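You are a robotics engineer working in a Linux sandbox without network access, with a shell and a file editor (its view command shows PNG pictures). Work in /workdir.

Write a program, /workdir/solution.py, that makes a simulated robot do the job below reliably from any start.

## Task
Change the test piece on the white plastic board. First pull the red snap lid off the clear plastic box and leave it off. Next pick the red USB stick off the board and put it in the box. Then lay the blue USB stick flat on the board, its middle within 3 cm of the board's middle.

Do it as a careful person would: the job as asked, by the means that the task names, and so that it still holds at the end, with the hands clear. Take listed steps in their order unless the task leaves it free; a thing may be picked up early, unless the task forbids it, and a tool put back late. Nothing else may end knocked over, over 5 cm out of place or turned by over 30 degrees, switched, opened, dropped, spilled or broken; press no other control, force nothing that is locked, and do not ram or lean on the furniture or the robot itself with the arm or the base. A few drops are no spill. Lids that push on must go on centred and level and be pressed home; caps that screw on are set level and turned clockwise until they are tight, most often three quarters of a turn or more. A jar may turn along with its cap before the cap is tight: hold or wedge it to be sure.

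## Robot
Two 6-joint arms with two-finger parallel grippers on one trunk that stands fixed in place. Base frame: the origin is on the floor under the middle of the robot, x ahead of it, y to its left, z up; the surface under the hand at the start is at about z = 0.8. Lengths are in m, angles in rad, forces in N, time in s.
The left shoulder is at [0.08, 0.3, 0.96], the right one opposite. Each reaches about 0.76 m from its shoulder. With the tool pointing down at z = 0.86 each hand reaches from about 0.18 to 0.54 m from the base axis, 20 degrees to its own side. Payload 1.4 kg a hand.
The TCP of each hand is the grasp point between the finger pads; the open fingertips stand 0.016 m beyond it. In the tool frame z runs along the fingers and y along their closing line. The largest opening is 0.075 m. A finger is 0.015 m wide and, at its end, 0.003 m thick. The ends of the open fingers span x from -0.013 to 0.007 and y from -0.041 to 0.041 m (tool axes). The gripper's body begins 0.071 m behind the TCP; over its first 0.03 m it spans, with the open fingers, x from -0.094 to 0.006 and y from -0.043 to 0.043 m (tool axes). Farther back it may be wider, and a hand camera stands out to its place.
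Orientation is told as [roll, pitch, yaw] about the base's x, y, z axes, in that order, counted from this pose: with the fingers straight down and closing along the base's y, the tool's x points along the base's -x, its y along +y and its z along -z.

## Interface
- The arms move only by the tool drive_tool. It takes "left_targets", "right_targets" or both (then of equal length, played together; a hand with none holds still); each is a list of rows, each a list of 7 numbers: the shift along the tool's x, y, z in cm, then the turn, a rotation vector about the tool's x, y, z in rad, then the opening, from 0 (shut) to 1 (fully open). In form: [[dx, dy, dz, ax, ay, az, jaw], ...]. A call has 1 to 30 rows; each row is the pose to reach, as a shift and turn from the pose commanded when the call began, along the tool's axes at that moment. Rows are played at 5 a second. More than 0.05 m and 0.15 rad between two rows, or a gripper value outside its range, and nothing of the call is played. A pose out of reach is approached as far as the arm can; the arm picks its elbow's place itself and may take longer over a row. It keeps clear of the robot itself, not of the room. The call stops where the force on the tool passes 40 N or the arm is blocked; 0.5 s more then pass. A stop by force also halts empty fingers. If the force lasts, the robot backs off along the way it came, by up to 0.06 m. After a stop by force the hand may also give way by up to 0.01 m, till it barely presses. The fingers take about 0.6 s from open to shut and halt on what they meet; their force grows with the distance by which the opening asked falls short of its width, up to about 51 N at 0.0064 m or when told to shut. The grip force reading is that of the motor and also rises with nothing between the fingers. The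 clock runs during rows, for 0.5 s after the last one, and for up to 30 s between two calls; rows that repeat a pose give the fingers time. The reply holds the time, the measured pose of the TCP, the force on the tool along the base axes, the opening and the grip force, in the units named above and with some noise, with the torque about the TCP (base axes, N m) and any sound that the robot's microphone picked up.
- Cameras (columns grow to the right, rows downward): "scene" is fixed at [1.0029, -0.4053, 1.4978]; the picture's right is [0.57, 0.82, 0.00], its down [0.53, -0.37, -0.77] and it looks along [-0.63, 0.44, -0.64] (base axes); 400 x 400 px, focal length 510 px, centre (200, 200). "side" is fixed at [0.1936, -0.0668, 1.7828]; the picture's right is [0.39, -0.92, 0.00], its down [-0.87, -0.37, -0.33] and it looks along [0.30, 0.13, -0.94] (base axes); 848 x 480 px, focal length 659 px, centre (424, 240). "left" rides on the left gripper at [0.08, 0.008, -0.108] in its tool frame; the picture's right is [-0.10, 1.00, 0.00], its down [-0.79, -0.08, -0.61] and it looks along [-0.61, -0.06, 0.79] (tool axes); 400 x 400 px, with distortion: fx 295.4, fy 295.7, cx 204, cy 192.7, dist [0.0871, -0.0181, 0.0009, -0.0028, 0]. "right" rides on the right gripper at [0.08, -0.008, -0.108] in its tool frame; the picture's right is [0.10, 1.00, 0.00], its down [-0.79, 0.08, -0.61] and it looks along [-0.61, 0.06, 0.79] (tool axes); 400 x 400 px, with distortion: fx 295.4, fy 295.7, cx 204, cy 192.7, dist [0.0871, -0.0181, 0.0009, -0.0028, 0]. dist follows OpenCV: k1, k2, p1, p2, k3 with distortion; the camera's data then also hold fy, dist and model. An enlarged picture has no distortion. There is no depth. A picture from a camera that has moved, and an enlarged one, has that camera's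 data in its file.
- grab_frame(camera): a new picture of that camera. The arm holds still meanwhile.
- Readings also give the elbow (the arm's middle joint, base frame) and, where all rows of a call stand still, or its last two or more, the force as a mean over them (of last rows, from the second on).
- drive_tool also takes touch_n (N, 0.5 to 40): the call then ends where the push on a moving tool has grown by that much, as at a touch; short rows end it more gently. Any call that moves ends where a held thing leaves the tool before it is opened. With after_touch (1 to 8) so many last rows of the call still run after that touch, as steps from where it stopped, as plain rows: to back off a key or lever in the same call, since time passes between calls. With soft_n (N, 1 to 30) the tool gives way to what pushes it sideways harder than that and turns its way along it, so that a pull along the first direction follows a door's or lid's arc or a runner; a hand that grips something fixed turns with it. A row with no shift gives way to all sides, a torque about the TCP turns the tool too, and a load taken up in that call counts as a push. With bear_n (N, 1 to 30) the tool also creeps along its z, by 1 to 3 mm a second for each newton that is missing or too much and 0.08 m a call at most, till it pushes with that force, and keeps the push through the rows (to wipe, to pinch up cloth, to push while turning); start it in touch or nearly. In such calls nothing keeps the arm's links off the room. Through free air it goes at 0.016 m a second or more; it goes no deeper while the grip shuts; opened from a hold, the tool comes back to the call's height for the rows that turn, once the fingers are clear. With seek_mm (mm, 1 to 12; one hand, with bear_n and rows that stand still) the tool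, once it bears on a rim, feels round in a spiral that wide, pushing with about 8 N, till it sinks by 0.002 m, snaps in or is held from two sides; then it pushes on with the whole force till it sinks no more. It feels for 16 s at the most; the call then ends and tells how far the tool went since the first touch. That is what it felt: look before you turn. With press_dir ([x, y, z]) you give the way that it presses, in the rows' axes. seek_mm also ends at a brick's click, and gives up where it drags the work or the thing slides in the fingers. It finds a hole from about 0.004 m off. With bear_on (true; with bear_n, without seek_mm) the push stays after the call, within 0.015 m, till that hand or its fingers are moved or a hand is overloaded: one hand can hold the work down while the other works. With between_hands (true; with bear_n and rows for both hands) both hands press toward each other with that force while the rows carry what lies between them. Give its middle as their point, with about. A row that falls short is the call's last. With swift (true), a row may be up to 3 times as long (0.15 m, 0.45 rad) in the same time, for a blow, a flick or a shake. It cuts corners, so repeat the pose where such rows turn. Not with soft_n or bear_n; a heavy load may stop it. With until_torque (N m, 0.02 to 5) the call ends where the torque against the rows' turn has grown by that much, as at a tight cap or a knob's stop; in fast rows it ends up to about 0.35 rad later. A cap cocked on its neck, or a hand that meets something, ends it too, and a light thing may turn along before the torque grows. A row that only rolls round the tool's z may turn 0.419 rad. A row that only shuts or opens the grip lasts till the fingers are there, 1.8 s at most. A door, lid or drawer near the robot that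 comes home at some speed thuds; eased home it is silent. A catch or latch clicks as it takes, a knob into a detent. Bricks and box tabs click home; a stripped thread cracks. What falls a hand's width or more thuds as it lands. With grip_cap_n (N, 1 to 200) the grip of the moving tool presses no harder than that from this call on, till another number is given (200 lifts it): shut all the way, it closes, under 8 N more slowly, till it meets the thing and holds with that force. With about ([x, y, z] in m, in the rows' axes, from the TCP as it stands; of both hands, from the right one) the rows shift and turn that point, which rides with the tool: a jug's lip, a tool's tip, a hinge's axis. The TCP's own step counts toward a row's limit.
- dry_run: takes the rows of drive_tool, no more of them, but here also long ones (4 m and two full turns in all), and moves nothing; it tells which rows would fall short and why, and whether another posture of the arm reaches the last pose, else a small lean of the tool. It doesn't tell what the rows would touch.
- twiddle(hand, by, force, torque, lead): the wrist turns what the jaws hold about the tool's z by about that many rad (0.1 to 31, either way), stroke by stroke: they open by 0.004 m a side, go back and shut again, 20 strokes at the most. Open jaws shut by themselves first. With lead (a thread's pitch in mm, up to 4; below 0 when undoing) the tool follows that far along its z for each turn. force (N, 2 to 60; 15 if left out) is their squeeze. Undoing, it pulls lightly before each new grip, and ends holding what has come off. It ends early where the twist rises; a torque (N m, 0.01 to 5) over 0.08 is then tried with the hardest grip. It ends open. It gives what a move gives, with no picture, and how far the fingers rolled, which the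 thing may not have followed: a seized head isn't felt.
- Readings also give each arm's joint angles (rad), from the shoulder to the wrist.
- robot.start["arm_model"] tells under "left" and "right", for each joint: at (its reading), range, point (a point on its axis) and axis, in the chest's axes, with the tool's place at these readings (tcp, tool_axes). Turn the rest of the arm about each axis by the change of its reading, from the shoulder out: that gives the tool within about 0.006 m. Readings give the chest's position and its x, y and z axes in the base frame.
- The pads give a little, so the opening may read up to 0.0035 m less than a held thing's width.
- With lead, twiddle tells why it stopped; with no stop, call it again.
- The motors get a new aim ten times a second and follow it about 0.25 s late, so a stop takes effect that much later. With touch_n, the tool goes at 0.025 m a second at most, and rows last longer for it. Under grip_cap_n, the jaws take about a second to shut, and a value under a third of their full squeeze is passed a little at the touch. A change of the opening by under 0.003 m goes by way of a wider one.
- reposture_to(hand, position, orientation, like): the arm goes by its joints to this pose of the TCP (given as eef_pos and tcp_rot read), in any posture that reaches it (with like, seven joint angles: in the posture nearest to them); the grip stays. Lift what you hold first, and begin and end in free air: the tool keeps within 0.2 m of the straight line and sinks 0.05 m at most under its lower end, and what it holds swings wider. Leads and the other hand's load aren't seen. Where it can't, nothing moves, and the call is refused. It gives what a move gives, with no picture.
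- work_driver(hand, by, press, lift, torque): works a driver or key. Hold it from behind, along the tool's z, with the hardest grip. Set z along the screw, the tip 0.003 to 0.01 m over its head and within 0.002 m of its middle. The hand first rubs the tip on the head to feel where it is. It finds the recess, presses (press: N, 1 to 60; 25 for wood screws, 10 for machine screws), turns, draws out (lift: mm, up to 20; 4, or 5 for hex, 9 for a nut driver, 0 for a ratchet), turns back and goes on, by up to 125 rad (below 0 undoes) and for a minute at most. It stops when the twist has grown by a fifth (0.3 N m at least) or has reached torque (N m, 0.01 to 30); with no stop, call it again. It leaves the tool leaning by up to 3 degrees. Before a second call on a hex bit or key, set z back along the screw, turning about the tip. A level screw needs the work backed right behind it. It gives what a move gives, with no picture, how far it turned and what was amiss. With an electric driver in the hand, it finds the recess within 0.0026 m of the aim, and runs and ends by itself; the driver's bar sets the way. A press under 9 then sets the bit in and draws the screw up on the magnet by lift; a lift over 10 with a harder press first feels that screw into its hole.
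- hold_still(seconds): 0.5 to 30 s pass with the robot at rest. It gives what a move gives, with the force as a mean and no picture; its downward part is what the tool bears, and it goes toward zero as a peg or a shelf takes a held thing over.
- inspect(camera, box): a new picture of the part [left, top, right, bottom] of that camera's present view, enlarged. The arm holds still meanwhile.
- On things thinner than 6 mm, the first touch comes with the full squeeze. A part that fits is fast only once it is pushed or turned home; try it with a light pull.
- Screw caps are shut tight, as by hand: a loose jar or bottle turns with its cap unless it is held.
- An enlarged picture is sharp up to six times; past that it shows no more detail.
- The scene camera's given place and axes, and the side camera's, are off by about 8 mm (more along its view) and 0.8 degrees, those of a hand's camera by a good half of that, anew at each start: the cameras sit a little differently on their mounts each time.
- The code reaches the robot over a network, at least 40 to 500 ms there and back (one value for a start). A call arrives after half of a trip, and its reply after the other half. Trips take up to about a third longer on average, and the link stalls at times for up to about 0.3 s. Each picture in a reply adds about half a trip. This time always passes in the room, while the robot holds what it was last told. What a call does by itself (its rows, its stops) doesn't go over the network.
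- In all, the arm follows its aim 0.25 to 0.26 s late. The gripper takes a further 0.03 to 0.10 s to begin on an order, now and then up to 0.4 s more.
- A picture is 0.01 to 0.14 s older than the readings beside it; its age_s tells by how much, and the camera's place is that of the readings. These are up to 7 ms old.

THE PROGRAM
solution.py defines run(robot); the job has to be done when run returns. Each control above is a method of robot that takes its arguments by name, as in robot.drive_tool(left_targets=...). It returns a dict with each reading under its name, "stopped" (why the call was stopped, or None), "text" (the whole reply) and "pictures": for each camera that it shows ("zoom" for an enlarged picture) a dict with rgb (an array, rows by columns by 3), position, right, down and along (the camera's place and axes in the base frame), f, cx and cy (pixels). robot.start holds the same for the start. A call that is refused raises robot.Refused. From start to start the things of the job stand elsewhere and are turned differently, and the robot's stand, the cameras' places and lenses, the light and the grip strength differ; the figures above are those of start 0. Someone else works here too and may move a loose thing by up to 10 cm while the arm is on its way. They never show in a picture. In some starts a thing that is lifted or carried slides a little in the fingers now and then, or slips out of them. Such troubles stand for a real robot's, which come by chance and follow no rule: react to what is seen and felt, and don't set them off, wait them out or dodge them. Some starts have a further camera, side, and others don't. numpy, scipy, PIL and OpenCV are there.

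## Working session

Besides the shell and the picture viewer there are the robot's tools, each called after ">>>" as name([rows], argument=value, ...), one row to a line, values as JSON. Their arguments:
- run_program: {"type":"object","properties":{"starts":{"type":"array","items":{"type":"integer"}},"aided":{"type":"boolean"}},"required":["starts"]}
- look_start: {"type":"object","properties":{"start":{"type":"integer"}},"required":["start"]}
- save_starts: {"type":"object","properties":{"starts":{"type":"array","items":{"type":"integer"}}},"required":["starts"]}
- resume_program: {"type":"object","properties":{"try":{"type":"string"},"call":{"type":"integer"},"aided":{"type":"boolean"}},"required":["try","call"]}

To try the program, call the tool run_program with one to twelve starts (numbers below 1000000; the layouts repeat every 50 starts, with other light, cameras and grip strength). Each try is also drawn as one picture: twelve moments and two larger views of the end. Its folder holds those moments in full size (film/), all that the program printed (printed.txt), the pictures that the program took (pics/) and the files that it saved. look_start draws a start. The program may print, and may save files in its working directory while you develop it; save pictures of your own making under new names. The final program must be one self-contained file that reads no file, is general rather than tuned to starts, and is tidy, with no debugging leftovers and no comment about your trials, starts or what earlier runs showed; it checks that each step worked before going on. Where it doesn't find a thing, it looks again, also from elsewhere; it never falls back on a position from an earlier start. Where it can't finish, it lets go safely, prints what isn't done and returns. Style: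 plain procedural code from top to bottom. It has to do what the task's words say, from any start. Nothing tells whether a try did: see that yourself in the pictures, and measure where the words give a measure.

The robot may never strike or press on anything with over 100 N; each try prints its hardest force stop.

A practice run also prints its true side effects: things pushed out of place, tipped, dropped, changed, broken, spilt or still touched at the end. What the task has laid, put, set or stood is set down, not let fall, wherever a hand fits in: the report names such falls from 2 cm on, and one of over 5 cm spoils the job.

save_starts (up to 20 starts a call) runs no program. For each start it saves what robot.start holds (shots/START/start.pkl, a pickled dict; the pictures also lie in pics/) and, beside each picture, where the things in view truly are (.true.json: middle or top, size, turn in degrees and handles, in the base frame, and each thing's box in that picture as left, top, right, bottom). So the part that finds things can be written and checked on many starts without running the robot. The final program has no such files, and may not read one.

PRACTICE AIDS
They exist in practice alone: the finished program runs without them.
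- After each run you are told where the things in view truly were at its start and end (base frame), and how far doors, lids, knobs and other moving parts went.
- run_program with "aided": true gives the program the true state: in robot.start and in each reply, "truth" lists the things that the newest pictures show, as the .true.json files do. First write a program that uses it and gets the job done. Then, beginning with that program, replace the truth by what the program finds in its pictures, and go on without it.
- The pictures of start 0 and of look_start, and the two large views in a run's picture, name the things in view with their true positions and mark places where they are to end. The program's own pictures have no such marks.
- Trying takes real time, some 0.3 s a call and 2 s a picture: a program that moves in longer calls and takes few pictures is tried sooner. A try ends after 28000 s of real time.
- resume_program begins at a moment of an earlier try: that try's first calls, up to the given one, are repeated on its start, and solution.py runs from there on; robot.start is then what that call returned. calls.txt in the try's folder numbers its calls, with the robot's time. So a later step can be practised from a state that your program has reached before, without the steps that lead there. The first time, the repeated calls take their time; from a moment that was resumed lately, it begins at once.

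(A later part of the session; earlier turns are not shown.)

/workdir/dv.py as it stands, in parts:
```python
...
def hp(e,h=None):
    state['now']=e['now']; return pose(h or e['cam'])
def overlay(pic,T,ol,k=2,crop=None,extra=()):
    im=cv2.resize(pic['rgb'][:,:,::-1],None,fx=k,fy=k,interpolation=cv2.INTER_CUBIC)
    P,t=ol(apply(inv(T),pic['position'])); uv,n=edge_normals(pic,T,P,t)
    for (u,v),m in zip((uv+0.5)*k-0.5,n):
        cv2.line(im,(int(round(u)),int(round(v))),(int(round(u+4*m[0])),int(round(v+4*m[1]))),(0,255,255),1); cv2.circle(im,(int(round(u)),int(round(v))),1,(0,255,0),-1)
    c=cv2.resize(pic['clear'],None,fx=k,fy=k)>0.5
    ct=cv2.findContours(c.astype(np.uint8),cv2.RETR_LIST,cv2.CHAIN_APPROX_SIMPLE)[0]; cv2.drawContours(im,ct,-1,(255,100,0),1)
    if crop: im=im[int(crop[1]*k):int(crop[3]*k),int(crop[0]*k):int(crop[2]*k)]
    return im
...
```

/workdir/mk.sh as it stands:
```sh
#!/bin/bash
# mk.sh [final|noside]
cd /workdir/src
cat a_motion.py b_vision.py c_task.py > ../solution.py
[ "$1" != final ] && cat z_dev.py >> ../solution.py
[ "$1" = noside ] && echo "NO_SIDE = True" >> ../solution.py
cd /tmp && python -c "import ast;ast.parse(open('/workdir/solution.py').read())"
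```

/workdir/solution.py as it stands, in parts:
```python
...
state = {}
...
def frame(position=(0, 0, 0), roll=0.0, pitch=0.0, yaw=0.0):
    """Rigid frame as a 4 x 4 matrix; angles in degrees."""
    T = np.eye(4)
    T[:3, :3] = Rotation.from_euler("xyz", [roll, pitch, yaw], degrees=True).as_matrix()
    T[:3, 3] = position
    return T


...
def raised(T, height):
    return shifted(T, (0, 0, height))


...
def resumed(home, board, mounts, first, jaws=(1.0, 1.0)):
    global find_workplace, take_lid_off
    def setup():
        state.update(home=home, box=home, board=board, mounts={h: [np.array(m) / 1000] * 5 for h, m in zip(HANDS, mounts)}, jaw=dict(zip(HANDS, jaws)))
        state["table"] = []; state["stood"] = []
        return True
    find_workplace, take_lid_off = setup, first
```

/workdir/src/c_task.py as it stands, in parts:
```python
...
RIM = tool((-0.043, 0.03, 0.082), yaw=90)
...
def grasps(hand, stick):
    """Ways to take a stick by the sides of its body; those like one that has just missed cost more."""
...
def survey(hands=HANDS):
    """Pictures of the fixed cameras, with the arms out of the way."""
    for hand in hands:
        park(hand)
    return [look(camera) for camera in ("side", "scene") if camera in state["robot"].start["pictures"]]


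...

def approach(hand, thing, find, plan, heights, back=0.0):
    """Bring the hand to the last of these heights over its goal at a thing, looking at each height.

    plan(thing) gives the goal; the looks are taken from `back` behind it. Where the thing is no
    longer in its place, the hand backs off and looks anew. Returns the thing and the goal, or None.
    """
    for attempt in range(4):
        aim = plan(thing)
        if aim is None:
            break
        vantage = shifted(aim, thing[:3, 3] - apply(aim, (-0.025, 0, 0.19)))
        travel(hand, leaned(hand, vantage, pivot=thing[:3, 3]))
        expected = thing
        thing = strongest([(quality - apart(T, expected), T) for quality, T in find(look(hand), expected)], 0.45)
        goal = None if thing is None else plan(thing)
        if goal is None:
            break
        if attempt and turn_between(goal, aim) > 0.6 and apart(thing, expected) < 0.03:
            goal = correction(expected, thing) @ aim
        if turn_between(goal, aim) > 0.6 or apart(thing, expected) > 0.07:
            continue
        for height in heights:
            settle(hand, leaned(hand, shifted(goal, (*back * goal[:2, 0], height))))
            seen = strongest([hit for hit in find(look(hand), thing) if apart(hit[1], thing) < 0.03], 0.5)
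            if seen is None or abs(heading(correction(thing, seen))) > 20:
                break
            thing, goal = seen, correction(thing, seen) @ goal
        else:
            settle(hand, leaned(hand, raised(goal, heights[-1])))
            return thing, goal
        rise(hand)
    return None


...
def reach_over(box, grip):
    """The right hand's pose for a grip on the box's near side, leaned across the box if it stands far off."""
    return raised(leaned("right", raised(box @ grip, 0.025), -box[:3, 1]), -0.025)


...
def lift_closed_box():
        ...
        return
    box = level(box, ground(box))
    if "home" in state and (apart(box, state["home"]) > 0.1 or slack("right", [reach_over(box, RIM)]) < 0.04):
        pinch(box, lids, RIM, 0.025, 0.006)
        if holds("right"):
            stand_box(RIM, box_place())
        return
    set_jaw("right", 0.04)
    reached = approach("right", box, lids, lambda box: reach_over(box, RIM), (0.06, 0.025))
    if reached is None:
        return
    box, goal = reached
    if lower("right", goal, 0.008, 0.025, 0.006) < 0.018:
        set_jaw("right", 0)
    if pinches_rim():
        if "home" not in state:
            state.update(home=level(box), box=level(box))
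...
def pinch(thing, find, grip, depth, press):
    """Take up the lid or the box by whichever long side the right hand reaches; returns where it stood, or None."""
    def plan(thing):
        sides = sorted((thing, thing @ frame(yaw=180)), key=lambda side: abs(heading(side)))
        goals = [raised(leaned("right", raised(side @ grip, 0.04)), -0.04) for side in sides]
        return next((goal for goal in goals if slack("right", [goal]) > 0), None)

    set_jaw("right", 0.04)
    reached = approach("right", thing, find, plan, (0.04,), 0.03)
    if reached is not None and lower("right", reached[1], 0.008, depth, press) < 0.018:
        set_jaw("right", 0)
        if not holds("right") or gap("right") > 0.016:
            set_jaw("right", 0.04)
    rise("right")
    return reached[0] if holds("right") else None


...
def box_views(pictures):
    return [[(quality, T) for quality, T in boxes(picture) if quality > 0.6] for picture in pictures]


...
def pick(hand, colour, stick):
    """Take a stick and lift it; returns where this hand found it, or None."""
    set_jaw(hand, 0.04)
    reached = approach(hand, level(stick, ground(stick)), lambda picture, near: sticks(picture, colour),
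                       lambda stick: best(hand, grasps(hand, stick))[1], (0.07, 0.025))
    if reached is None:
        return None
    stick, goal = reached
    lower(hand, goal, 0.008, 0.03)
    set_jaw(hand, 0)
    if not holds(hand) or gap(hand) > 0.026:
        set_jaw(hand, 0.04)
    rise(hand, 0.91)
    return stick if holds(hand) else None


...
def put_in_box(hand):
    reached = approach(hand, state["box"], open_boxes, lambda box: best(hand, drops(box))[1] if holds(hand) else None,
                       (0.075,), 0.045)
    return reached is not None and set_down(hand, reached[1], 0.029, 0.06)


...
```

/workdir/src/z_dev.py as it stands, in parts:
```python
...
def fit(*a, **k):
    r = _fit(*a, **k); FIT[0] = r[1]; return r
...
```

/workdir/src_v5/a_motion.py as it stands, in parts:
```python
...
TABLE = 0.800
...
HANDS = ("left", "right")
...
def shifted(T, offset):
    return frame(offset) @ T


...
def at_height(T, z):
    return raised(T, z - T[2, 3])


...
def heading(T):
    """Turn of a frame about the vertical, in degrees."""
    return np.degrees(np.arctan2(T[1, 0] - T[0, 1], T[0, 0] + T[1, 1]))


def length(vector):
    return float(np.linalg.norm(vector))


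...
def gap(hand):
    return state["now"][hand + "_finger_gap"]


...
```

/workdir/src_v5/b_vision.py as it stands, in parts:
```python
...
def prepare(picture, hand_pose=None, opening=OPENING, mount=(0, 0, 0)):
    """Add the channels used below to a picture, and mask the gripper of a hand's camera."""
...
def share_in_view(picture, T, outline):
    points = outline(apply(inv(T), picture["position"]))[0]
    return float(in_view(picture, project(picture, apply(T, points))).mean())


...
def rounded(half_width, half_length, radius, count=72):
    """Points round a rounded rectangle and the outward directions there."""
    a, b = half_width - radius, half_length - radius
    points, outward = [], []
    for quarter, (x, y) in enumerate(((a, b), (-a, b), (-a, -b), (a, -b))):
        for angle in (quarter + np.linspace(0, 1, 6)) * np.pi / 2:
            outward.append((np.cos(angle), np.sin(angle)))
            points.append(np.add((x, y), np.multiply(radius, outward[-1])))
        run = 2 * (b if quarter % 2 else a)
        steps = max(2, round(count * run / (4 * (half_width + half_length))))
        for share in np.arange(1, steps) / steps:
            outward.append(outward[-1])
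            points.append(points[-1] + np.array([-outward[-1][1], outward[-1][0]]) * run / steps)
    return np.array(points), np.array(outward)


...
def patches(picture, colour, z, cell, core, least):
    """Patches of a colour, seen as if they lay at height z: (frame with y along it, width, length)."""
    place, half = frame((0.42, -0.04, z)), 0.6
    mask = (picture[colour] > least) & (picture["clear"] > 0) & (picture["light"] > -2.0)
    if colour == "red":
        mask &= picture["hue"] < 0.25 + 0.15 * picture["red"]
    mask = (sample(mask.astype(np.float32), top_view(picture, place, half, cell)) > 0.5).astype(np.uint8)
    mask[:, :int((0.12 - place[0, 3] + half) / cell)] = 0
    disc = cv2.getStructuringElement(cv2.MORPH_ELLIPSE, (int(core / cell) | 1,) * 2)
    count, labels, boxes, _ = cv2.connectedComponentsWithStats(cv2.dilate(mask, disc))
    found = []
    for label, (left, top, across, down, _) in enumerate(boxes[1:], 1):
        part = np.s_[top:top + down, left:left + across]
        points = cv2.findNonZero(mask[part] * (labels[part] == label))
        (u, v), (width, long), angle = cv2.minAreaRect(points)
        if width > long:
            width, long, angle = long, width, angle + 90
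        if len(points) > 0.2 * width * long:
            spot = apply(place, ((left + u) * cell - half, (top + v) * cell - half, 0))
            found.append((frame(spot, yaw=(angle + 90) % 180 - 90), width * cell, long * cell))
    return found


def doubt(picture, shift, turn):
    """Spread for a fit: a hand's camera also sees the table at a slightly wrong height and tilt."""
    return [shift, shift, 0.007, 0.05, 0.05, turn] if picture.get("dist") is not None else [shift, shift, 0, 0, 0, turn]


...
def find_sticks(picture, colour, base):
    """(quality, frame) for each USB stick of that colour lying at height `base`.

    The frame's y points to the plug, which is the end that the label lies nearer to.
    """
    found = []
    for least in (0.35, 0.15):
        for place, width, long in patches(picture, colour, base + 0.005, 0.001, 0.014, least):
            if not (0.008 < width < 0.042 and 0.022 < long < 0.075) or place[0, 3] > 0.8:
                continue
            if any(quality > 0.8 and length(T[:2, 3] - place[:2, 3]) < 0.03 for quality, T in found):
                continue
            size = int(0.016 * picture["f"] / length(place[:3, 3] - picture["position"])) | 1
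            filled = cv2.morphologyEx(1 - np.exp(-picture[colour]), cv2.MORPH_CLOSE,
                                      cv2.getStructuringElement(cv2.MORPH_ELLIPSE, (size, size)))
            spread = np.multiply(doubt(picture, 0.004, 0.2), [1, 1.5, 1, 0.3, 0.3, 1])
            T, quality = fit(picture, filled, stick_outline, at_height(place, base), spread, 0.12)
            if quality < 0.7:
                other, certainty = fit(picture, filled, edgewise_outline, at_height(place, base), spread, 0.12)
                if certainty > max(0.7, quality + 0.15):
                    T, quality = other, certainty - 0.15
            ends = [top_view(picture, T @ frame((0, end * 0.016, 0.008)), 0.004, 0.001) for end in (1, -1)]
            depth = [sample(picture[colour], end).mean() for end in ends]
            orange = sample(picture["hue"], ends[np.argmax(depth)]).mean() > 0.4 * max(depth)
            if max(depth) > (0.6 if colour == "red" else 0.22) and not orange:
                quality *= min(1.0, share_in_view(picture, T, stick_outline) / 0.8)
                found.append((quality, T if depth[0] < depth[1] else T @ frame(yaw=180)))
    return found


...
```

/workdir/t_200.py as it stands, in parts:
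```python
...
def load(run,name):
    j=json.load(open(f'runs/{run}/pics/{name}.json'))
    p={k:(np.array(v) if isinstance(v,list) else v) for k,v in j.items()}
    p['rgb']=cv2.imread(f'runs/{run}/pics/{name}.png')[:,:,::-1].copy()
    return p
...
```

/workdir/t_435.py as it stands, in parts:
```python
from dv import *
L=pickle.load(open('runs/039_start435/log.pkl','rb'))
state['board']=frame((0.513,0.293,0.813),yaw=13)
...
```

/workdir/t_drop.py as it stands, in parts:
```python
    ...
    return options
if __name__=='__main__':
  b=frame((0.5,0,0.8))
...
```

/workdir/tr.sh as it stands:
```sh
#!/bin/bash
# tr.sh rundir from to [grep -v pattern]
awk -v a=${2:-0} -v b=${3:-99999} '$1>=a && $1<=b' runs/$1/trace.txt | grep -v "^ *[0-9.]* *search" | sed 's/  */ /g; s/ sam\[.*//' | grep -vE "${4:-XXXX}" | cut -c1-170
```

View /workdir/v/a.png

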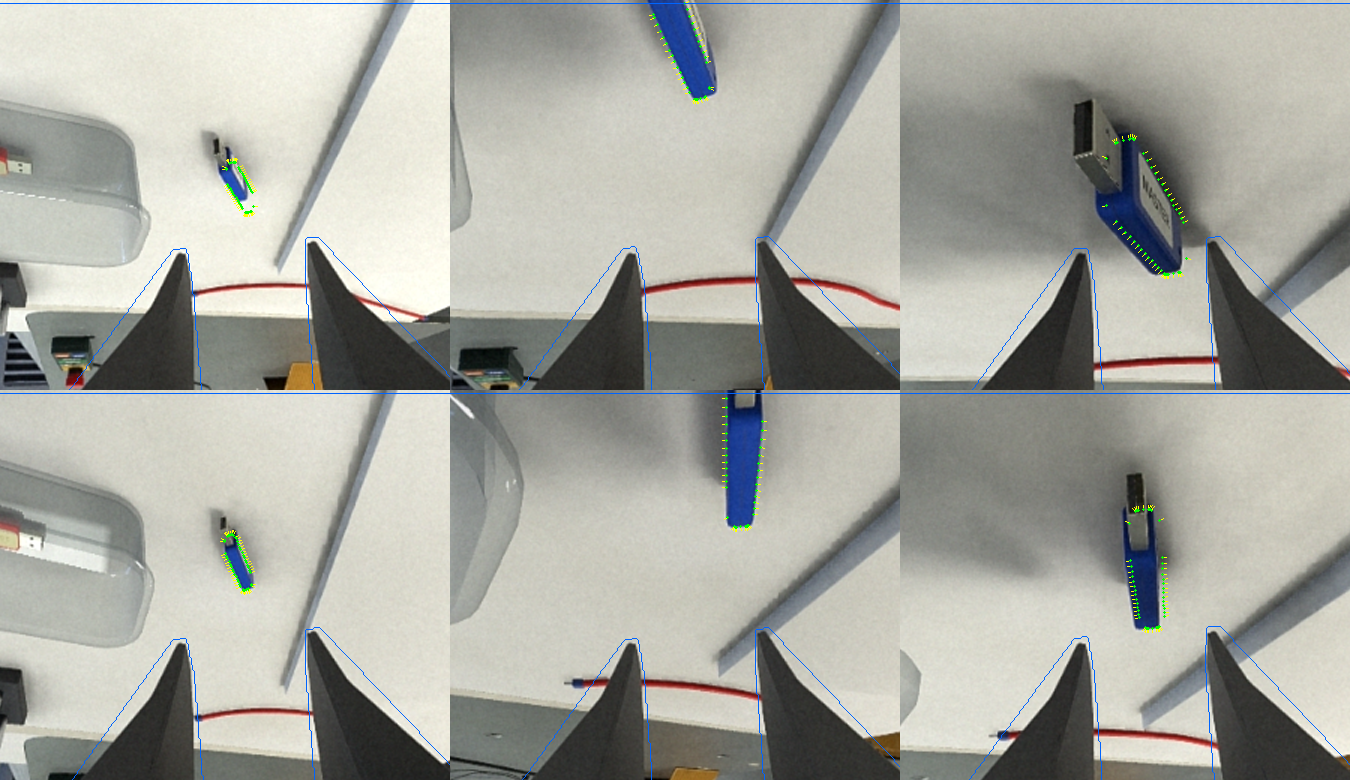

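```bash
cd /workdir && cat > t_435b.py <<'EOF'
from dv import *
import sys
def both(picture,colour,base):
    out=[]
    for least in (0.35,):
        for place,width,long in patches(picture,colour,base+0.005,0.001,0.014,least):
            if not (0.008<width<0.042 and 0.022<long<0.11) or place[0,3]>0.8: continue
            size=int(0.016*picture["f"]/length(place[:3,3]-picture["position"]))|1
            filled=cv2.morphologyEx(1-np.exp(-picture[colour]),cv2.MORPH_CLOSE,cv2.getStructuringElement(cv2.MORPH_ELLIPSE,(size,size)))
            spread=np.multiply(doubt(picture,0.004,0.2),[1,1.5,1,0.3,0.3,1])
            T,q=fit(picture,filled,stick_outline,at_height(place,base),spread,0.12)
            ray=picture['position']-place[:3,3]
            g=at_height(shifted(place,0.007*ray/ray[2]),base)
            E,c=fit(picture,filled,edgewise_outline,g,spread,0.12)
            out.append((width,long,q,T,c,E,share_in_view(picture,E,edgewise_outline)))
    return out
def sh(T): return f"<{T[0,3]:.3f} {T[1,3]:.3f} {T[2,3]:.3f} h{heading(T):.0f}>"
if __name__=='__main__':
    L=pickle.load(open('runs/039_start435/log.pkl','rb'))
    for i in list(range(30,72))+[76,77]+list(range(118,140)):
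        e=L[i]
        if e['cam'] in HANDS:
            H=hp(e); m=e['mounts'][e['cam']]; pic=prepare(e['pic'],H,gap(e['cam']),np.median(m,0))
        elif 45<i: continue
        else: pic=prepare(e['pic'])
        for w,l,q,T,c,E,s in both(pic,'blue',TABLE):
            if abs(T[1,3])<0.12: print(i,e['cam'],f"{w:.3f} {l:.3f} flat {q:.2f}",sh(T),f"edge {c:.2f}",sh(E),f"{s:.2f}")
EOF
python t_435b.py
```

```text
30 right 0.027 0.049 flat 0.89 <0.468 -0.056 0.809 h2> edge 0.68 <0.471 -0.059 0.800 h-2> 1.00
31 right 0.033 0.053 flat 0.76 <0.464 -0.051 0.810 h2> edge 0.92 <0.492 -0.065 0.788 h1> 1.00
32 right 0.019 0.045 flat 1.00 <0.471 -0.060 0.794 h-1> edge 0.46 <0.477 -0.072 0.806 h-4> 1.00
33 right 0.021 0.047 flat 0.93 <0.470 -0.054 0.796 h-1> edge 0.48 <0.482 -0.071 0.810 h-7> 1.00
34 side 0.018 0.043 flat 1.00 <0.459 -0.060 0.800 h1> edge 0.66 <0.465 -0.060 0.800 h-4> 1.00
36 side 0.019 0.043 flat 1.00 <0.459 -0.060 0.800 h0> edge 0.66 <0.465 -0.060 0.800 h-5> 1.00
38 left 0.021 0.053 flat 0.87 <0.470 -0.066 0.804 h-2> edge 0.46 <0.465 -0.060 0.796 h-2> 1.00
39 left 0.021 0.051 flat 0.95 <0.472 -0.068 0.803 h-2> edge 0.58 <0.467 -0.060 0.800 h-1> 0.72
40 left 0.021 0.059 flat 0.83 <0.473 -0.071 0.801 h-1> edge 0.60 <0.479 -0.073 0.790 h-1> 1.00
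41 side 0.009 0.044 flat 0.54 <0.539 0.063 0.800 h-53> edge 1.00 <0.542 0.059 0.800 h-54> 1.00
42 scene 0.015 0.043 flat 0.48 <0.534 0.066 0.800 h-31> edge 0.86 <0.531 0.060 0.800 h-50> 1.00
43 left 0.013 0.068 flat 0.50 <0.574 0.069 0.803 h-55> edge 0.58 <0.567 0.060 0.798 h-57> 1.00
44 left 0.011 0.043 flat 0.56 <0.565 0.074 0.799 h-55> edge 0.89 <0.576 0.072 0.781 h-56> 0.72
45 left 0.018 0.085 flat 0.46 <0.576 0.072 0.797 h-57> edge 0.60 <0.548 0.062 0.802 h-57> 1.00
46 left 0.016 0.069 flat 0.46 <0.577 0.067 0.801 h-72> edge 0.54 <0.563 0.060 0.800 h-56> 1.00
47 left 0.017 0.046 flat 0.65 <0.578 0.065 0.782 h-57> edge 0.81 <0.547 0.062 0.808 h-55> 0.62
48 left 0.022 0.064 flat 0.59 <0.579 0.061 0.799 h-59> edge 0.74 <0.560 0.058 0.803 h-56> 1.00
49 left 0.011 0.040 flat 0.58 <0.564 0.074 0.798 h-55> edge 0.94 <0.574 0.071 0.782 h-56> 0.68
50 left 0.018 0.087 flat 0.54 <0.577 0.072 0.797 h-58> edge 0.60 <0.551 0.062 0.802 h-56> 1.00
51 left 0.015 0.068 flat 0.39 <0.582 0.068 0.797 h-71> edge 0.56 <0.567 0.061 0.798 h-57> 1.00
52 left 0.011 0.045 flat 0.55 <0.564 0.073 0.799 h-55> edge 0.89 <0.578 0.072 0.779 h-55> 0.74
53 left 0.018 0.087 flat 0.61 <0.577 0.072 0.796 h-58> edge 0.58 <0.551 0.062 0.802 h-56> 1.00
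56 left 0.012 0.056 flat 0.48 <0.572 0.059 0.802 h-55> edge 0.62 <0.566 0.061 0.794 h-57> 1.00
57 left 0.010 0.056 flat 0.43 <0.553 0.059 0.812 h-55> edge 1.00 <0.554 0.067 0.799 h-55> 0.76
58 left 0.011 0.077 flat 0.35 <0.558 0.061 0.799 h-55> edge 0.98 <0.555 0.064 0.800 h-56> 1.00
59 left 0.010 0.052 flat 0.50 <0.579 0.068 0.800 h-56> edge 0.96 <0.568 0.067 0.795 h-57> 1.00
60 left 0.010 0.052 flat 0.47 <0.560 0.064 0.806 h-56> edge 1.00 <0.553 0.066 0.799 h-55> 0.78
61 left 0.011 0.078 flat 0.35 <0.559 0.061 0.797 h-56> edge 0.98 <0.555 0.065 0.799 h-56> 1.00
62 left 0.010 0.053 flat 0.50 <0.574 0.077 0.800 h-55> edge 0.98 <0.569 0.068 0.795 h-56> 1.00
63 left 0.010 0.053 flat 0.46 <0.557 0.062 0.809 h-56> edge 1.00 <0.553 0.066 0.799 h-55> 0.78
64 left 0.010 0.080 flat 0.35 <0.561 0.062 0.797 h-56> edge 0.94 <0.555 0.064 0.800 h-56> 1.00
65 left 0.010 0.055 flat 0.50 <0.579 0.068 0.801 h-56> edge 0.96 <0.570 0.068 0.794 h-55> 1.00
66 left 0.010 0.051 flat 0.46 <0.559 0.063 0.808 h-55> edge 1.00 <0.553 0.066 0.799 h-55> 0.78
67 left 0.011 0.080 flat 0.35 <0.559 0.061 0.798 h-55> edge 0.98 <0.555 0.064 0.800 h-56> 1.00
70 left 0.018 0.025 flat 0.67 <0.582 0.046 0.804 h41> edge 0.85 <0.577 0.050 0.807 h38> 0.48
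71 right 0.009 0.039 flat 1.00 <0.559 0.046 0.803 h-55> edge 1.00 <0.552 0.046 0.808 h-54> 0.40
76 left 0.021 0.048 flat 0.78 <0.566 0.054 0.798 h-59> edge 0.80 <0.562 0.055 0.798 h-56> 1.00
77 right 0.011 0.044 flat 0.41 <0.570 0.054 0.795 h-59> edge 0.80 <0.554 0.048 0.793 h-52> 1.00
118 right 0.011 0.042 flat 0.37 <0.569 0.054 0.796 h-57> edge 0.76 <0.553 0.047 0.794 h-51> 1.00
119 right 0.009 0.048 flat 0.50 <0.579 0.070 0.796 h-57> edge 0.86 <0.563 0.065 0.794 h-54> 1.00
120 right 0.013 0.068 flat 0.43 <0.565 0.073 0.804 h-57> edge 0.95 <0.544 0.061 0.805 h-56> 0.76
121 right 0.012 0.109 flat 0.46 <0.575 0.082 0.806 h-57> edge 0.70 <0.558 0.077 0.799 h-56> 1.00
122 right 0.009 0.047 flat 0.50 <0.576 0.079 0.796 h-55> edge 0.72 <0.568 0.067 0.792 h-56> 1.00
123 right 0.013 0.060 flat 0.41 <0.561 0.071 0.806 h-57> edge 0.94 <0.543 0.062 0.806 h-56> 0.70
125 right 0.009 0.058 flat 0.50 <0.581 0.087 0.799 h-56> edge 0.94 <0.576 0.077 0.791 h-57> 1.00
126 right 0.012 0.051 flat 0.46 <0.560 0.083 0.803 h-57> edge 0.97 <0.569 0.085 0.787 h-57> 0.72
128 right 0.009 0.052 flat 0.50 <0.584 0.087 0.799 h-56> edge 0.78 <0.576 0.075 0.791 h-57> 1.00
129 right 0.012 0.048 flat 0.50 <0.568 0.077 0.801 h-57> edge 0.97 <0.569 0.086 0.786 h-57> 0.70
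133 left 0.010 0.028 flat 0.59 <0.575 0.053 0.793 h79> edge 1.00 <0.578 0.056 0.810 h60> 0.44
139 left 0.021 0.047 flat 0.76 <0.567 0.053 0.798 h-60> edge 0.80 <0.563 0.054 0.797 h-56> 1.00
```

```bash
cd /workdir && python - <<'EOF'
def edit(p,*pairs):
    s=open(p).read()
    for a,b in pairs:
        assert s.count(a)==1,(s.count(a),a)
        s=s.replace(a,b)
    open(p,'w').write(s)
edit('src/b_vision.py',
('0.022 < long < 0.075)','0.022 < long < 0.095)'),
('''            size = int(0.016 * picture["f"] / length(place[:3, 3] - picture["position"])) | 1
''','''            sight = picture["position"] - place[:3, 3]
            size = int(0.016 * picture["f"] / length(sight)) | 1
'''),
('''                other, certainty = fit(picture, filled, edgewise_outline, at_height(place, base), spread, 0.12)
                if certainty > max(0.7, quality + 0.15):
                    T, quality = other, certainty - 0.15
''','''                nearer = at_height(shifted(place, 0.007 * sight / sight[2]), base)
                other, certainty = fit(picture, filled, edgewise_outline, nearer, spread, 0.12)
                if certainty > max(0.55, quality + 0.05):
                    T, quality = other, 0.9 * certainty
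'''))
edit('src/c_task.py',
('''def approach(hand, thing, find, plan, heights, back=0.0):
    """Bring the hand to the last of these heights over its goal at a thing, looking at each height.

    plan(thing) gives the goal; the looks are taken from `back` behind it. Where the thing is no
    longer in its place, the hand backs off and looks anew. Returns the thing and the goal, or None.
    """''','''def approach(hand, thing, find, plan, looks):
    """Bring the hand over its goal at a thing, looking at the thing on the way down.

    plan(thing) gives the goal, and each of `looks` is a distance behind it and a height over it. Where the
    thing is no longer in its place, the hand backs off and looks anew. Returns the thing and the goal, or None.
    """'''),
('        for height in heights:\n','        for back, height in looks:\n'),
('raised(goal, heights[-1])','raised(goal, looks[-1][1])'),
('reach_over(box, RIM), (0.06, 0.025))','reach_over(box, RIM), [(0, 0.06), (0, 0.025)])'),
('find, plan, (0.04,), 0.03)','find, plan, [(0.03, 0.04)])'),
('grasps(hand, stick))[1], (0.07, 0.025))','grasps(hand, stick))[1], [(0.02, 0.07), (0, 0.025)])'),
('(0.075,), 0.045)','[(0.045, 0.075)])'))
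EOF
grep -n "" runs/039_start435/calls.txt | sed -n 284,290p
./mk.sh && cat >> solution.py <<'EOF'
def first():
    state["box"] = frame((0.55, -0.078, 0.8))
    state["table"] = survey()
    state["stood"] = box_views(state["table"])
    return True
resumed(frame((0.55, -0.078, 0.8)), frame((0.508, 0.288, 0.813), yaw=12), [(4, -3, 0), (7, 1, 0)], first, (0.387, 0.387))
EOF
```

```text
284:284 387.9 s drive_tool
285:285 388.7 s drive_tool
286:286 389.5 s drive_tool
287:287 394.8 s drive_tool
288:288 395.0 s grab_frame
289:289 395.2 s grab_frame
290:290 406.2 s drive_tool
```

>>> resume_program(try="039_start435", call=287)

```text
start 435: the program ran to its end; ended at 656 s after 179 calls; force stops 0; side effects: none; picture: runs/040_start435/film.png
truly, at the start (base frame, m): sample box middle [0.55, -0.078, 0.83], turned -90.0 degrees; usb stick middle [0.452, 0.248, 0.817], turned -167.0 degrees; usb stick middle [0.466, -0.049, 0.804], turned -90.0 degrees; white plastic board middle [0.513, 0.293, 0.806], turned -167.0 degrees; camera target plate middle [0.35, 0.397, 0.813], turned -168.0 degrees; lid middle [0.55, -0.078, 0.859], turned -90.0 degrees; usb stick middle [0.74, -0.258, 0.804], turned -94.0 degrees; usb stick middle [0.745, -0.363, 0.804], turned -87.0 degrees; dowel pin middle [0.764, -0.161, 0.829], turned -90.0 degrees; red test lead middle [0.795, 0.294, 0.803]; usb stick middle [0.795, -0.263, 0.804], turned -85.0 degrees; usb stick middle [0.8, -0.358, 0.804], turned -96.0 degrees; dowel pin middle [0.764, -0.109, 0.829], turned -90.0 degrees; pin stand middle [0.79, -0.135, 0.809], turned -90.0 degrees; dowel pin middle [0.816, -0.161, 0.829], turned -90.0 degrees
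truly, at the end (base frame, m): sample box middle [0.558, -0.076, 0.83], turned -93.0 degrees; usb stick middle [0.568, -0.092, 0.808], turned -93.0 degrees; usb stick middle [0.511, 0.29, 0.817], turned -58.0 degrees; white plastic board middle [0.513, 0.293, 0.806], turned -167.0 degrees; camera target plate middle [0.35, 0.397, 0.813], turned -168.0 degrees; lid middle [0.444, -0.242, 0.813], turned -130.0 degrees
Done.
time 646.6 calls 175 pics 28 {'left': array([ 4., -3.,  0.]), 'right': array([7., 1., 0.])}
```

```bash
cd /workdir && ./tr.sh 040_start435 390 760 "find_open|fallen_boxes|find_board|box_as_stood|pic [0-9]" | head -70; echo; ./tr.sh 039_start435 70 130 "find_open|fallen_boxes|find_board|box_as_stood|pic [0-9]" | head -30; for s in 216 219 400; do echo == $s; grep -E ">(pick|lay|put_in_box|free_stick|relay|fallen_box|pinch)|  (pick|lay|put_in_box) =" runs/039_start$s/trace.txt | sed 's/  */ /g' | cut -c1-80; done
```

```text
 394.8 gap left 0.029 call 1 <0.272 0.550 0.986 h-7 t5> ['first', 'survey']
 394.8 gap right 0.0294 call 1 <0.274 -0.550 0.989 h3 t5> ['first', 'survey']
 394.8 >put_red_in_box
 394.8 sticks pic red = [[0.935 <0.561 -0.103 0.800 h-3 t0>]]
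 394.8 sticks pic red = [[0.761 <0.553 -0.098 0.800 h0 t0>] [0.761 <0.553 -0.098 0.800 h-0 t0>]]
 394.8 sticks pic red = [[0.935 <0.561 -0.103 0.800 h-3 t0>]]
 394.8 sticks pic red = [[0.761 <0.553 -0.098 0.800 h0 t0>] [0.761 <0.553 -0.098 0.800 h-0 t0>]]
 394.8 room_beside red <0.561 -0.103 0.800 h-3 t0> [pic pic] = -0.028
 394.8 put_red_in_box = True
 394.8 >lay_blue_on_board
 394.8 sticks pic blue = [[0.900 <0.542 0.059 0.800 h-54 t0>]]
 394.8 sticks pic blue = [[0.846 <0.531 0.060 0.800 h129 t0>]]
 394.8 room_beside blue <0.542 0.059 0.800 h-54 t0> [pic pic] = 0.057
 394.8 >carry blue <0.542 0.059 0.800 h-54 t0> [..] [pic pic]
 394.8 >pick left blue <0.542 0.059 0.800 h-54 t0>
 410.5 gap left 0.04 call 7 <0.271 0.549 0.986 h-10 t4> ['pick', 'set_jaw']
 410.5 >approach left <0.542 0.059 0.800 h-54 t0> [[0.020 0.070] [0 0.025]]
 416.6 sticks pic blue = [[0.504 <0.567 0.060 0.797 h123 t0>] [0.504 <0.566 0.060 0.798 h123 t0>]]
 422.5 sticks pic blue = [[0.738 <0.584 0.074 0.779 h-56 t2>] [0.720 <0.586 0.075 0.778 h-56 t2>]]
 428.0 sticks pic blue = [[0.540 <0.549 0.062 0.802 h123 t2>] [0.540 <0.549 0.062 0.802 h123 t2>]]
 436.9 sticks pic blue = [[0.504 <0.559 0.059 0.802 h124 t0>] [0.504 <0.560 0.059 0.801 h124 t0>]]
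 441.9 sticks pic blue = [[0.457 <0.560 0.071 0.806 h-55 t1>] [0.457 <0.559 0.071 0.806 h-55 t1>]]
 447.6 sticks pic blue = [[0.540 <0.566 0.060 0.798 h123 t1>] [0.540 <0.567 0.060 0.797 h123 t1>]]
 454.1 sticks pic blue = [[0.720 <0.583 0.073 0.780 h-56 t2>] [0.738 <0.582 0.073 0.780 h-56 t2>]]
 458.1 sticks pic blue = [[0.587 <0.576 0.071 0.796 h-58 t1>] [0.609 <0.575 0.071 0.796 h-58 t1>]]
 461.8 approach = [<0.575 0.071 0.796 h-58 t1> <0.575 0.071 0.813 h16 t34>]
 468.9 lower left <0.575 0.071 0.813 h16 t34> 0.008 0.030 = 0.008
 470.2 gap left 0.0 call 44 <0.576 0.072 0.821 h15 t34> ['pick', 'set_jaw']
 471.6 gap left 0.04 call 45 <0.578 0.071 0.821 h14 t34> ['pick', 'set_jaw']
 475.1 carry = False
 482.1 sticks pic blue = [[0.900 <0.542 0.059 0.800 h-53 t0>]]
 482.1 sticks pic blue = [[0.864 <0.531 0.061 0.800 h130 t0>]]
 482.1 room_beside blue <0.542 0.059 0.800 h-53 t0> [pic pic] = 0.057
 482.1 >carry blue <0.542 0.059 0.800 h-53 t0> [..] [pic pic]
 482.1 >pick left blue <0.542 0.059 0.800 h-53 t0>
 493.6 >approach left <0.542 0.059 0.800 h-53 t0> [[0.020 0.070] [0 0.025]]
 499.9 sticks pic blue = [[0.594 <0.577 0.065 0.785 h123 t1>] [0.576 <0.581 0.066 0.781 h123 t1>]]
 507.1 sticks pic blue = [[0.652 <0.577 0.066 0.790 h123 t0>] [0.674 <0.578 0.066 0.790 h123 t0>]]
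 511.7 sticks pic blue = [[0.828 <0.549 0.063 0.803 h-58 t4>]]
 515.8 approach = [<0.549 0.063 0.803 h-58 t4> <0.550 0.062 0.820 h11 t30>]
 524.3 lower left <0.550 0.062 0.820 h11 t30> 0.008 0.030 = 0.001
 525.7 gap left 0.0076 call 75 <0.552 0.062 0.821 h6 t32> ['pick', 'set_jaw']
 529.2 pick = <0.549 0.063 0.803 h-58 t4>
 529.2 >lay left <0.508 0.288 0.813 h12 t0>
 534.0 >set_down left <0.496 0.288 0.825 h40 t49> 0.040
 549.9 lower left <0.496 0.288 0.825 h40 t49> 0.008 0.030 = 0.008
 551.5 gap left 0.0394 call 98 <0.510 0.288 0.845 h45 t53> ['set_down', 'set_jaw']
 561.1 set_down = True
 561.1 lay = False
 561.1 carry = False
 566.0 sticks pic blue = [[1.000 <0.504 0.292 0.813 h23 t0>]]
 566.0 sticks pic blue = [[0.804 <0.489 0.291 0.813 h25 t0>]]
 566.0 room_beside blue <0.504 0.292 0.813 h23 t0> [pic pic] = 0.290
 566.0 sticks pic blue = [[1.000 <0.504 0.292 0.813 h23 t0>]]
 566.0 sticks pic blue = [[0.804 <0.489 0.291 0.813 h25 t0>]]
 566.0 >carry blue <0.504 0.292 0.813 h23 t0> [..] [pic pic]
 566.0 >pick left blue <0.504 0.292 0.813 h23 t0>
 582.2 >approach left <0.504 0.292 0.813 h23 t0> [[0.020 0.070] [0 0.025]]
 585.7 sticks pic blue = [[0.957 <0.516 0.293 0.811 h20 t1>]]
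 591.5 sticks pic blue = [[0.870 <0.517 0.292 0.812 h21 t0>]]
 595.9 sticks pic blue = [[0.000 <0.773 -0.213 0.800 h-3 t0>] [0.804 <0.516 0.291 0.812 h20 t0>]]
 599.5 approach = [<0.516 0.291 0.812 h20 t0> <0.516 0.291 0.829 h-69 t22>]
 607.4 lower left <0.516 0.291 0.829 h-69 t22> 0.008 0.030 = 0.001
 608.8 gap left 0.0184 call 134 <0.517 0.291 0.830 h-60 t23> ['pick', 'set_jaw']
 612.1 pick = <0.516 0.291 0.812 h20 t0>
 612.1 >lay left <0.521 0.280 0.813 h0 t0>
 613.1 >set_down left <0.521 0.280 0.830 h-60 t22> 0.029
 630.3 lower left <0.521 0.280 0.830 h-60 t22> 0.008 0.030 = 0.000
 632.0 gap left 0.0294 call 159 <0.521 0.280 0.831 h-60 t22> ['set_down', 'set_jaw']
 642.5 set_down = True

 70.0 gap left 0.0728 call 46 <0.410 0.019 0.957 h-87 t74> ['grip_underside', 'set_jaw']
 70.0 >pull_lid
 71.5 !! 48 ['take_lid_off', 'open_box', 'pull_lid'] None heard: pop
 72.5 pull_lid = True
 72.5 >lay_lid_aside
 76.5 !! 50 ['lay_lid_aside', 'travel', 'follow'] stopped in row 16 (right hand): the held thing left the tool; the commanded pose is now the measured one
 76.5 gap right 0.0 call 50 <0.395 -0.287 0.938 h31 t4> ['travel', 'follow']
 76.5 >set_down right <0.390 -0.297 0.839 h0 t0> 0.050
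 77.8 gap right 0.0496 call 51 <0.395 -0.286 0.938 h32 t4> ['set_down', 'set_jaw']
 84.7 set_down = False
 84.7 >hand_over_box
 95.8 gap right 0.007 call 67 <0.380 -0.049 0.963 h82 t50> ['hand_over_box', 'set_jaw']
 95.8 >withdraw_left
 97.0 gap left 0.075 call 68 <0.411 0.025 0.952 h-86 t74> ['withdraw_left', 'set_jaw']
 106.1 sticks pic blue = [[1.000 <0.459 -0.060 0.800 h0 t0>]]
 106.1 sticks pic blue = []
 106.1 sticks pic blue = [[0.365 <0.445 -0.106 0.810 h-45 t0>]]
 106.1 >stand_box <-0.040 0.000 0.060 h-90 t4> <0.554 -0.078 0.800 h-1 t0>
 111.8 >set_down right <0.514 -0.077 0.860 h-91 t7> 0.030
 127.7 lower right <0.514 -0.077 0.860 h-91 t7> 0.008 0.030 = 0.009
 129.9 gap right 0.0296 call 93 <0.514 -0.077 0.870 h-89 t8> ['set_down', 'set_jaw']
== 216
 101.3 >lay_lid_aside
 205.7 >pick left red <0.456 0.107 0.813 h-74 t0>
 248.0 pick = <0.466 0.110 0.808 h-73 t0>
 248.0 >relay left [pic pic]
 296.9 >pick right red <0.341 -0.111 0.800 h-92 t0>
 340.4 pick = <0.353 -0.115 0.798 h-86 t0>
 340.4 >put_in_box right
 385.9 put_in_box = True
 391.1 >lay_blue_on_board
 391.1 >free_stick blue <0.443 -0.127 0.800 h-2 t0> [pic pic]
 391.1 >pinch <0.498 -0.166 0.800 h-1 t0> <-0.040 0.000 0.060 h-90 t4> 0.004 0.0
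 479.6 >pick right blue <0.443 -0.127 0.800 h-2 t0>
 513.4 pick = <0.454 -0.125 0.799 h4 t1>
 513.4 >relay right [pic pic]
 551.1 >fallen_box
 596.7 >pinch <0.587 -0.162 0.800 h8 t0> <-0.040 0.000 0.060 h-90 t4> 0.004 0.00
 660.1 >fallen_box
 712.7 >pick left blue <0.351 -0.097 0.800 h-95 t0>
 761.7 pick = <0.371 -0.088 0.799 h-94 t1>
 761.7 >lay left <0.514 0.151 0.813 h16 t0>
 799.7 lay = True
== 219
 82.5 >lay_lid_aside
 182.3 >pick left red <0.550 0.072 0.813 h16 t0>
 228.7 pick = <0.538 0.064 0.818 h18 t1>
 228.7 >relay left [pic pic]
 265.9 >pick right red <0.390 0.100 0.813 h86 t0>
 308.7 pick = <0.391 0.093 0.815 h86 t1>
 308.7 >put_in_box right
 358.7 put_in_box = True
 363.8 >lay_blue_on_board
 363.8 >pick right blue <0.446 -0.140 0.800 h-0 t0>
 414.8 pick = <0.449 -0.150 0.801 h-0 t3>
 414.8 >relay right [pic pic]
 457.8 >pick left blue <0.398 0.088 0.813 h-89 t0>
 506.1 pick = <0.402 0.066 0.815 h-86 t2>
 506.1 >lay left <0.488 0.128 0.813 h0 t0>
 542.5 lay = True
 547.7 >pick left blue <0.487 0.144 0.813 h175 t0>
 601.1 pick = <0.489 0.127 0.816 h180 t2>
 601.1 >lay left <0.492 0.142 0.813 h0 t0>
 633.5 lay = True
== 400
 87.8 >lay_lid_aside
 193.1 >pick left red <0.485 0.171 0.813 h-85 t0>
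 252.7 pick = <0.458 0.252 0.810 h-89 t0>
 252.7 >relay left [pic pic]
 298.0 >pick right red <0.338 -0.003 0.800 h-90 t0>
 344.9 pick = <0.349 -0.018 0.788 h-94 t1>
 344.9 >put_in_box right
 392.7 put_in_box = True
 398.1 >lay_blue_on_board
 398.1 >pick right blue <0.440 -0.070 0.800 h2 t0>
 449.6 pick = <0.444 -0.080 0.789 h-2 t1>
 449.6 >relay right [pic pic]
 495.5 >pick left blue <0.330 0.014 0.800 h-89 t0>
 538.6 pick = <0.334 0.020 0.799 h-89 t1>
 538.6 >lay left <0.556 0.207 0.813 h5 t0>
 578.5 lay = True
```

```bash
cd /workdir && ./mk.sh final && awk 'length>120{print FILENAME": "FNR}' solution.py; (python -m pyflakes solution.py 2>&1 || true) | head; python - <<'EOF'
import ast,re
s=open('/workdir/solution.py').read()
t=ast.parse(s)
names=[n.name for n in t.body if isinstance(n,ast.FunctionDef)]+[x.id for n in t.body if isinstance(n,ast.Assign) for x in n.targets if isinstance(x,ast.Name)]
print('unused:',[n for n in names if len(re.findall(r'\b'+n+r'\b',s))<2])
for f in ast.walk(t):
    if isinstance(f,ast.FunctionDef):
        st={n.id for n in ast.walk(f) if isinstance(n,ast.Name) and isinstance(n.ctx,ast.Store)}|{a.arg for a in f.args.args}
        ld={n.id for n in ast.walk(f) if isinstance(n,ast.Name) and isinstance(n.ctx,ast.Load)}
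        if st-ld-{'_'}: print(f.name,st-ld-{'_'})
print(len(s.split('\n')),'lines')
EOF
grep -nE "open\(|truth|pickle|print\(" solution.py
```

```text
python3.13: No module named pyflakes
unused: []
rounded {'share'}
patches {'count'}
1482 lines
1479:        print("A move was refused:", refusal)
1481:    print("Not done: " + "; ".join(text for _, text in steps) if steps else "Done.")
```

```bash
cd /workdir && sed -i 's|for share in np.arange(1, steps) / steps:|for _ in range(1, steps):|; s|count, labels, boxes, _ = cv2.connected|_, labels, bounds, _ = cv2.connected|; s|in enumerate(boxes\[1:\], 1)|in enumerate(bounds[1:], 1)|' src/b_vision.py && ./mk.sh final && grep -n "bounds\|for _ in range(1, steps)" solution.py && cp solution.py final_v6.py && rm -rf src_v6 && cp -r src src_v6
```

```text
412:        for _ in range(1, steps):
500:    _, labels, bounds, _ = cv2.connectedComponentsWithStats(cv2.dilate(mask, disc))
502:    for label, (left, top, across, down, _) in enumerate(bounds[1:], 1):
```

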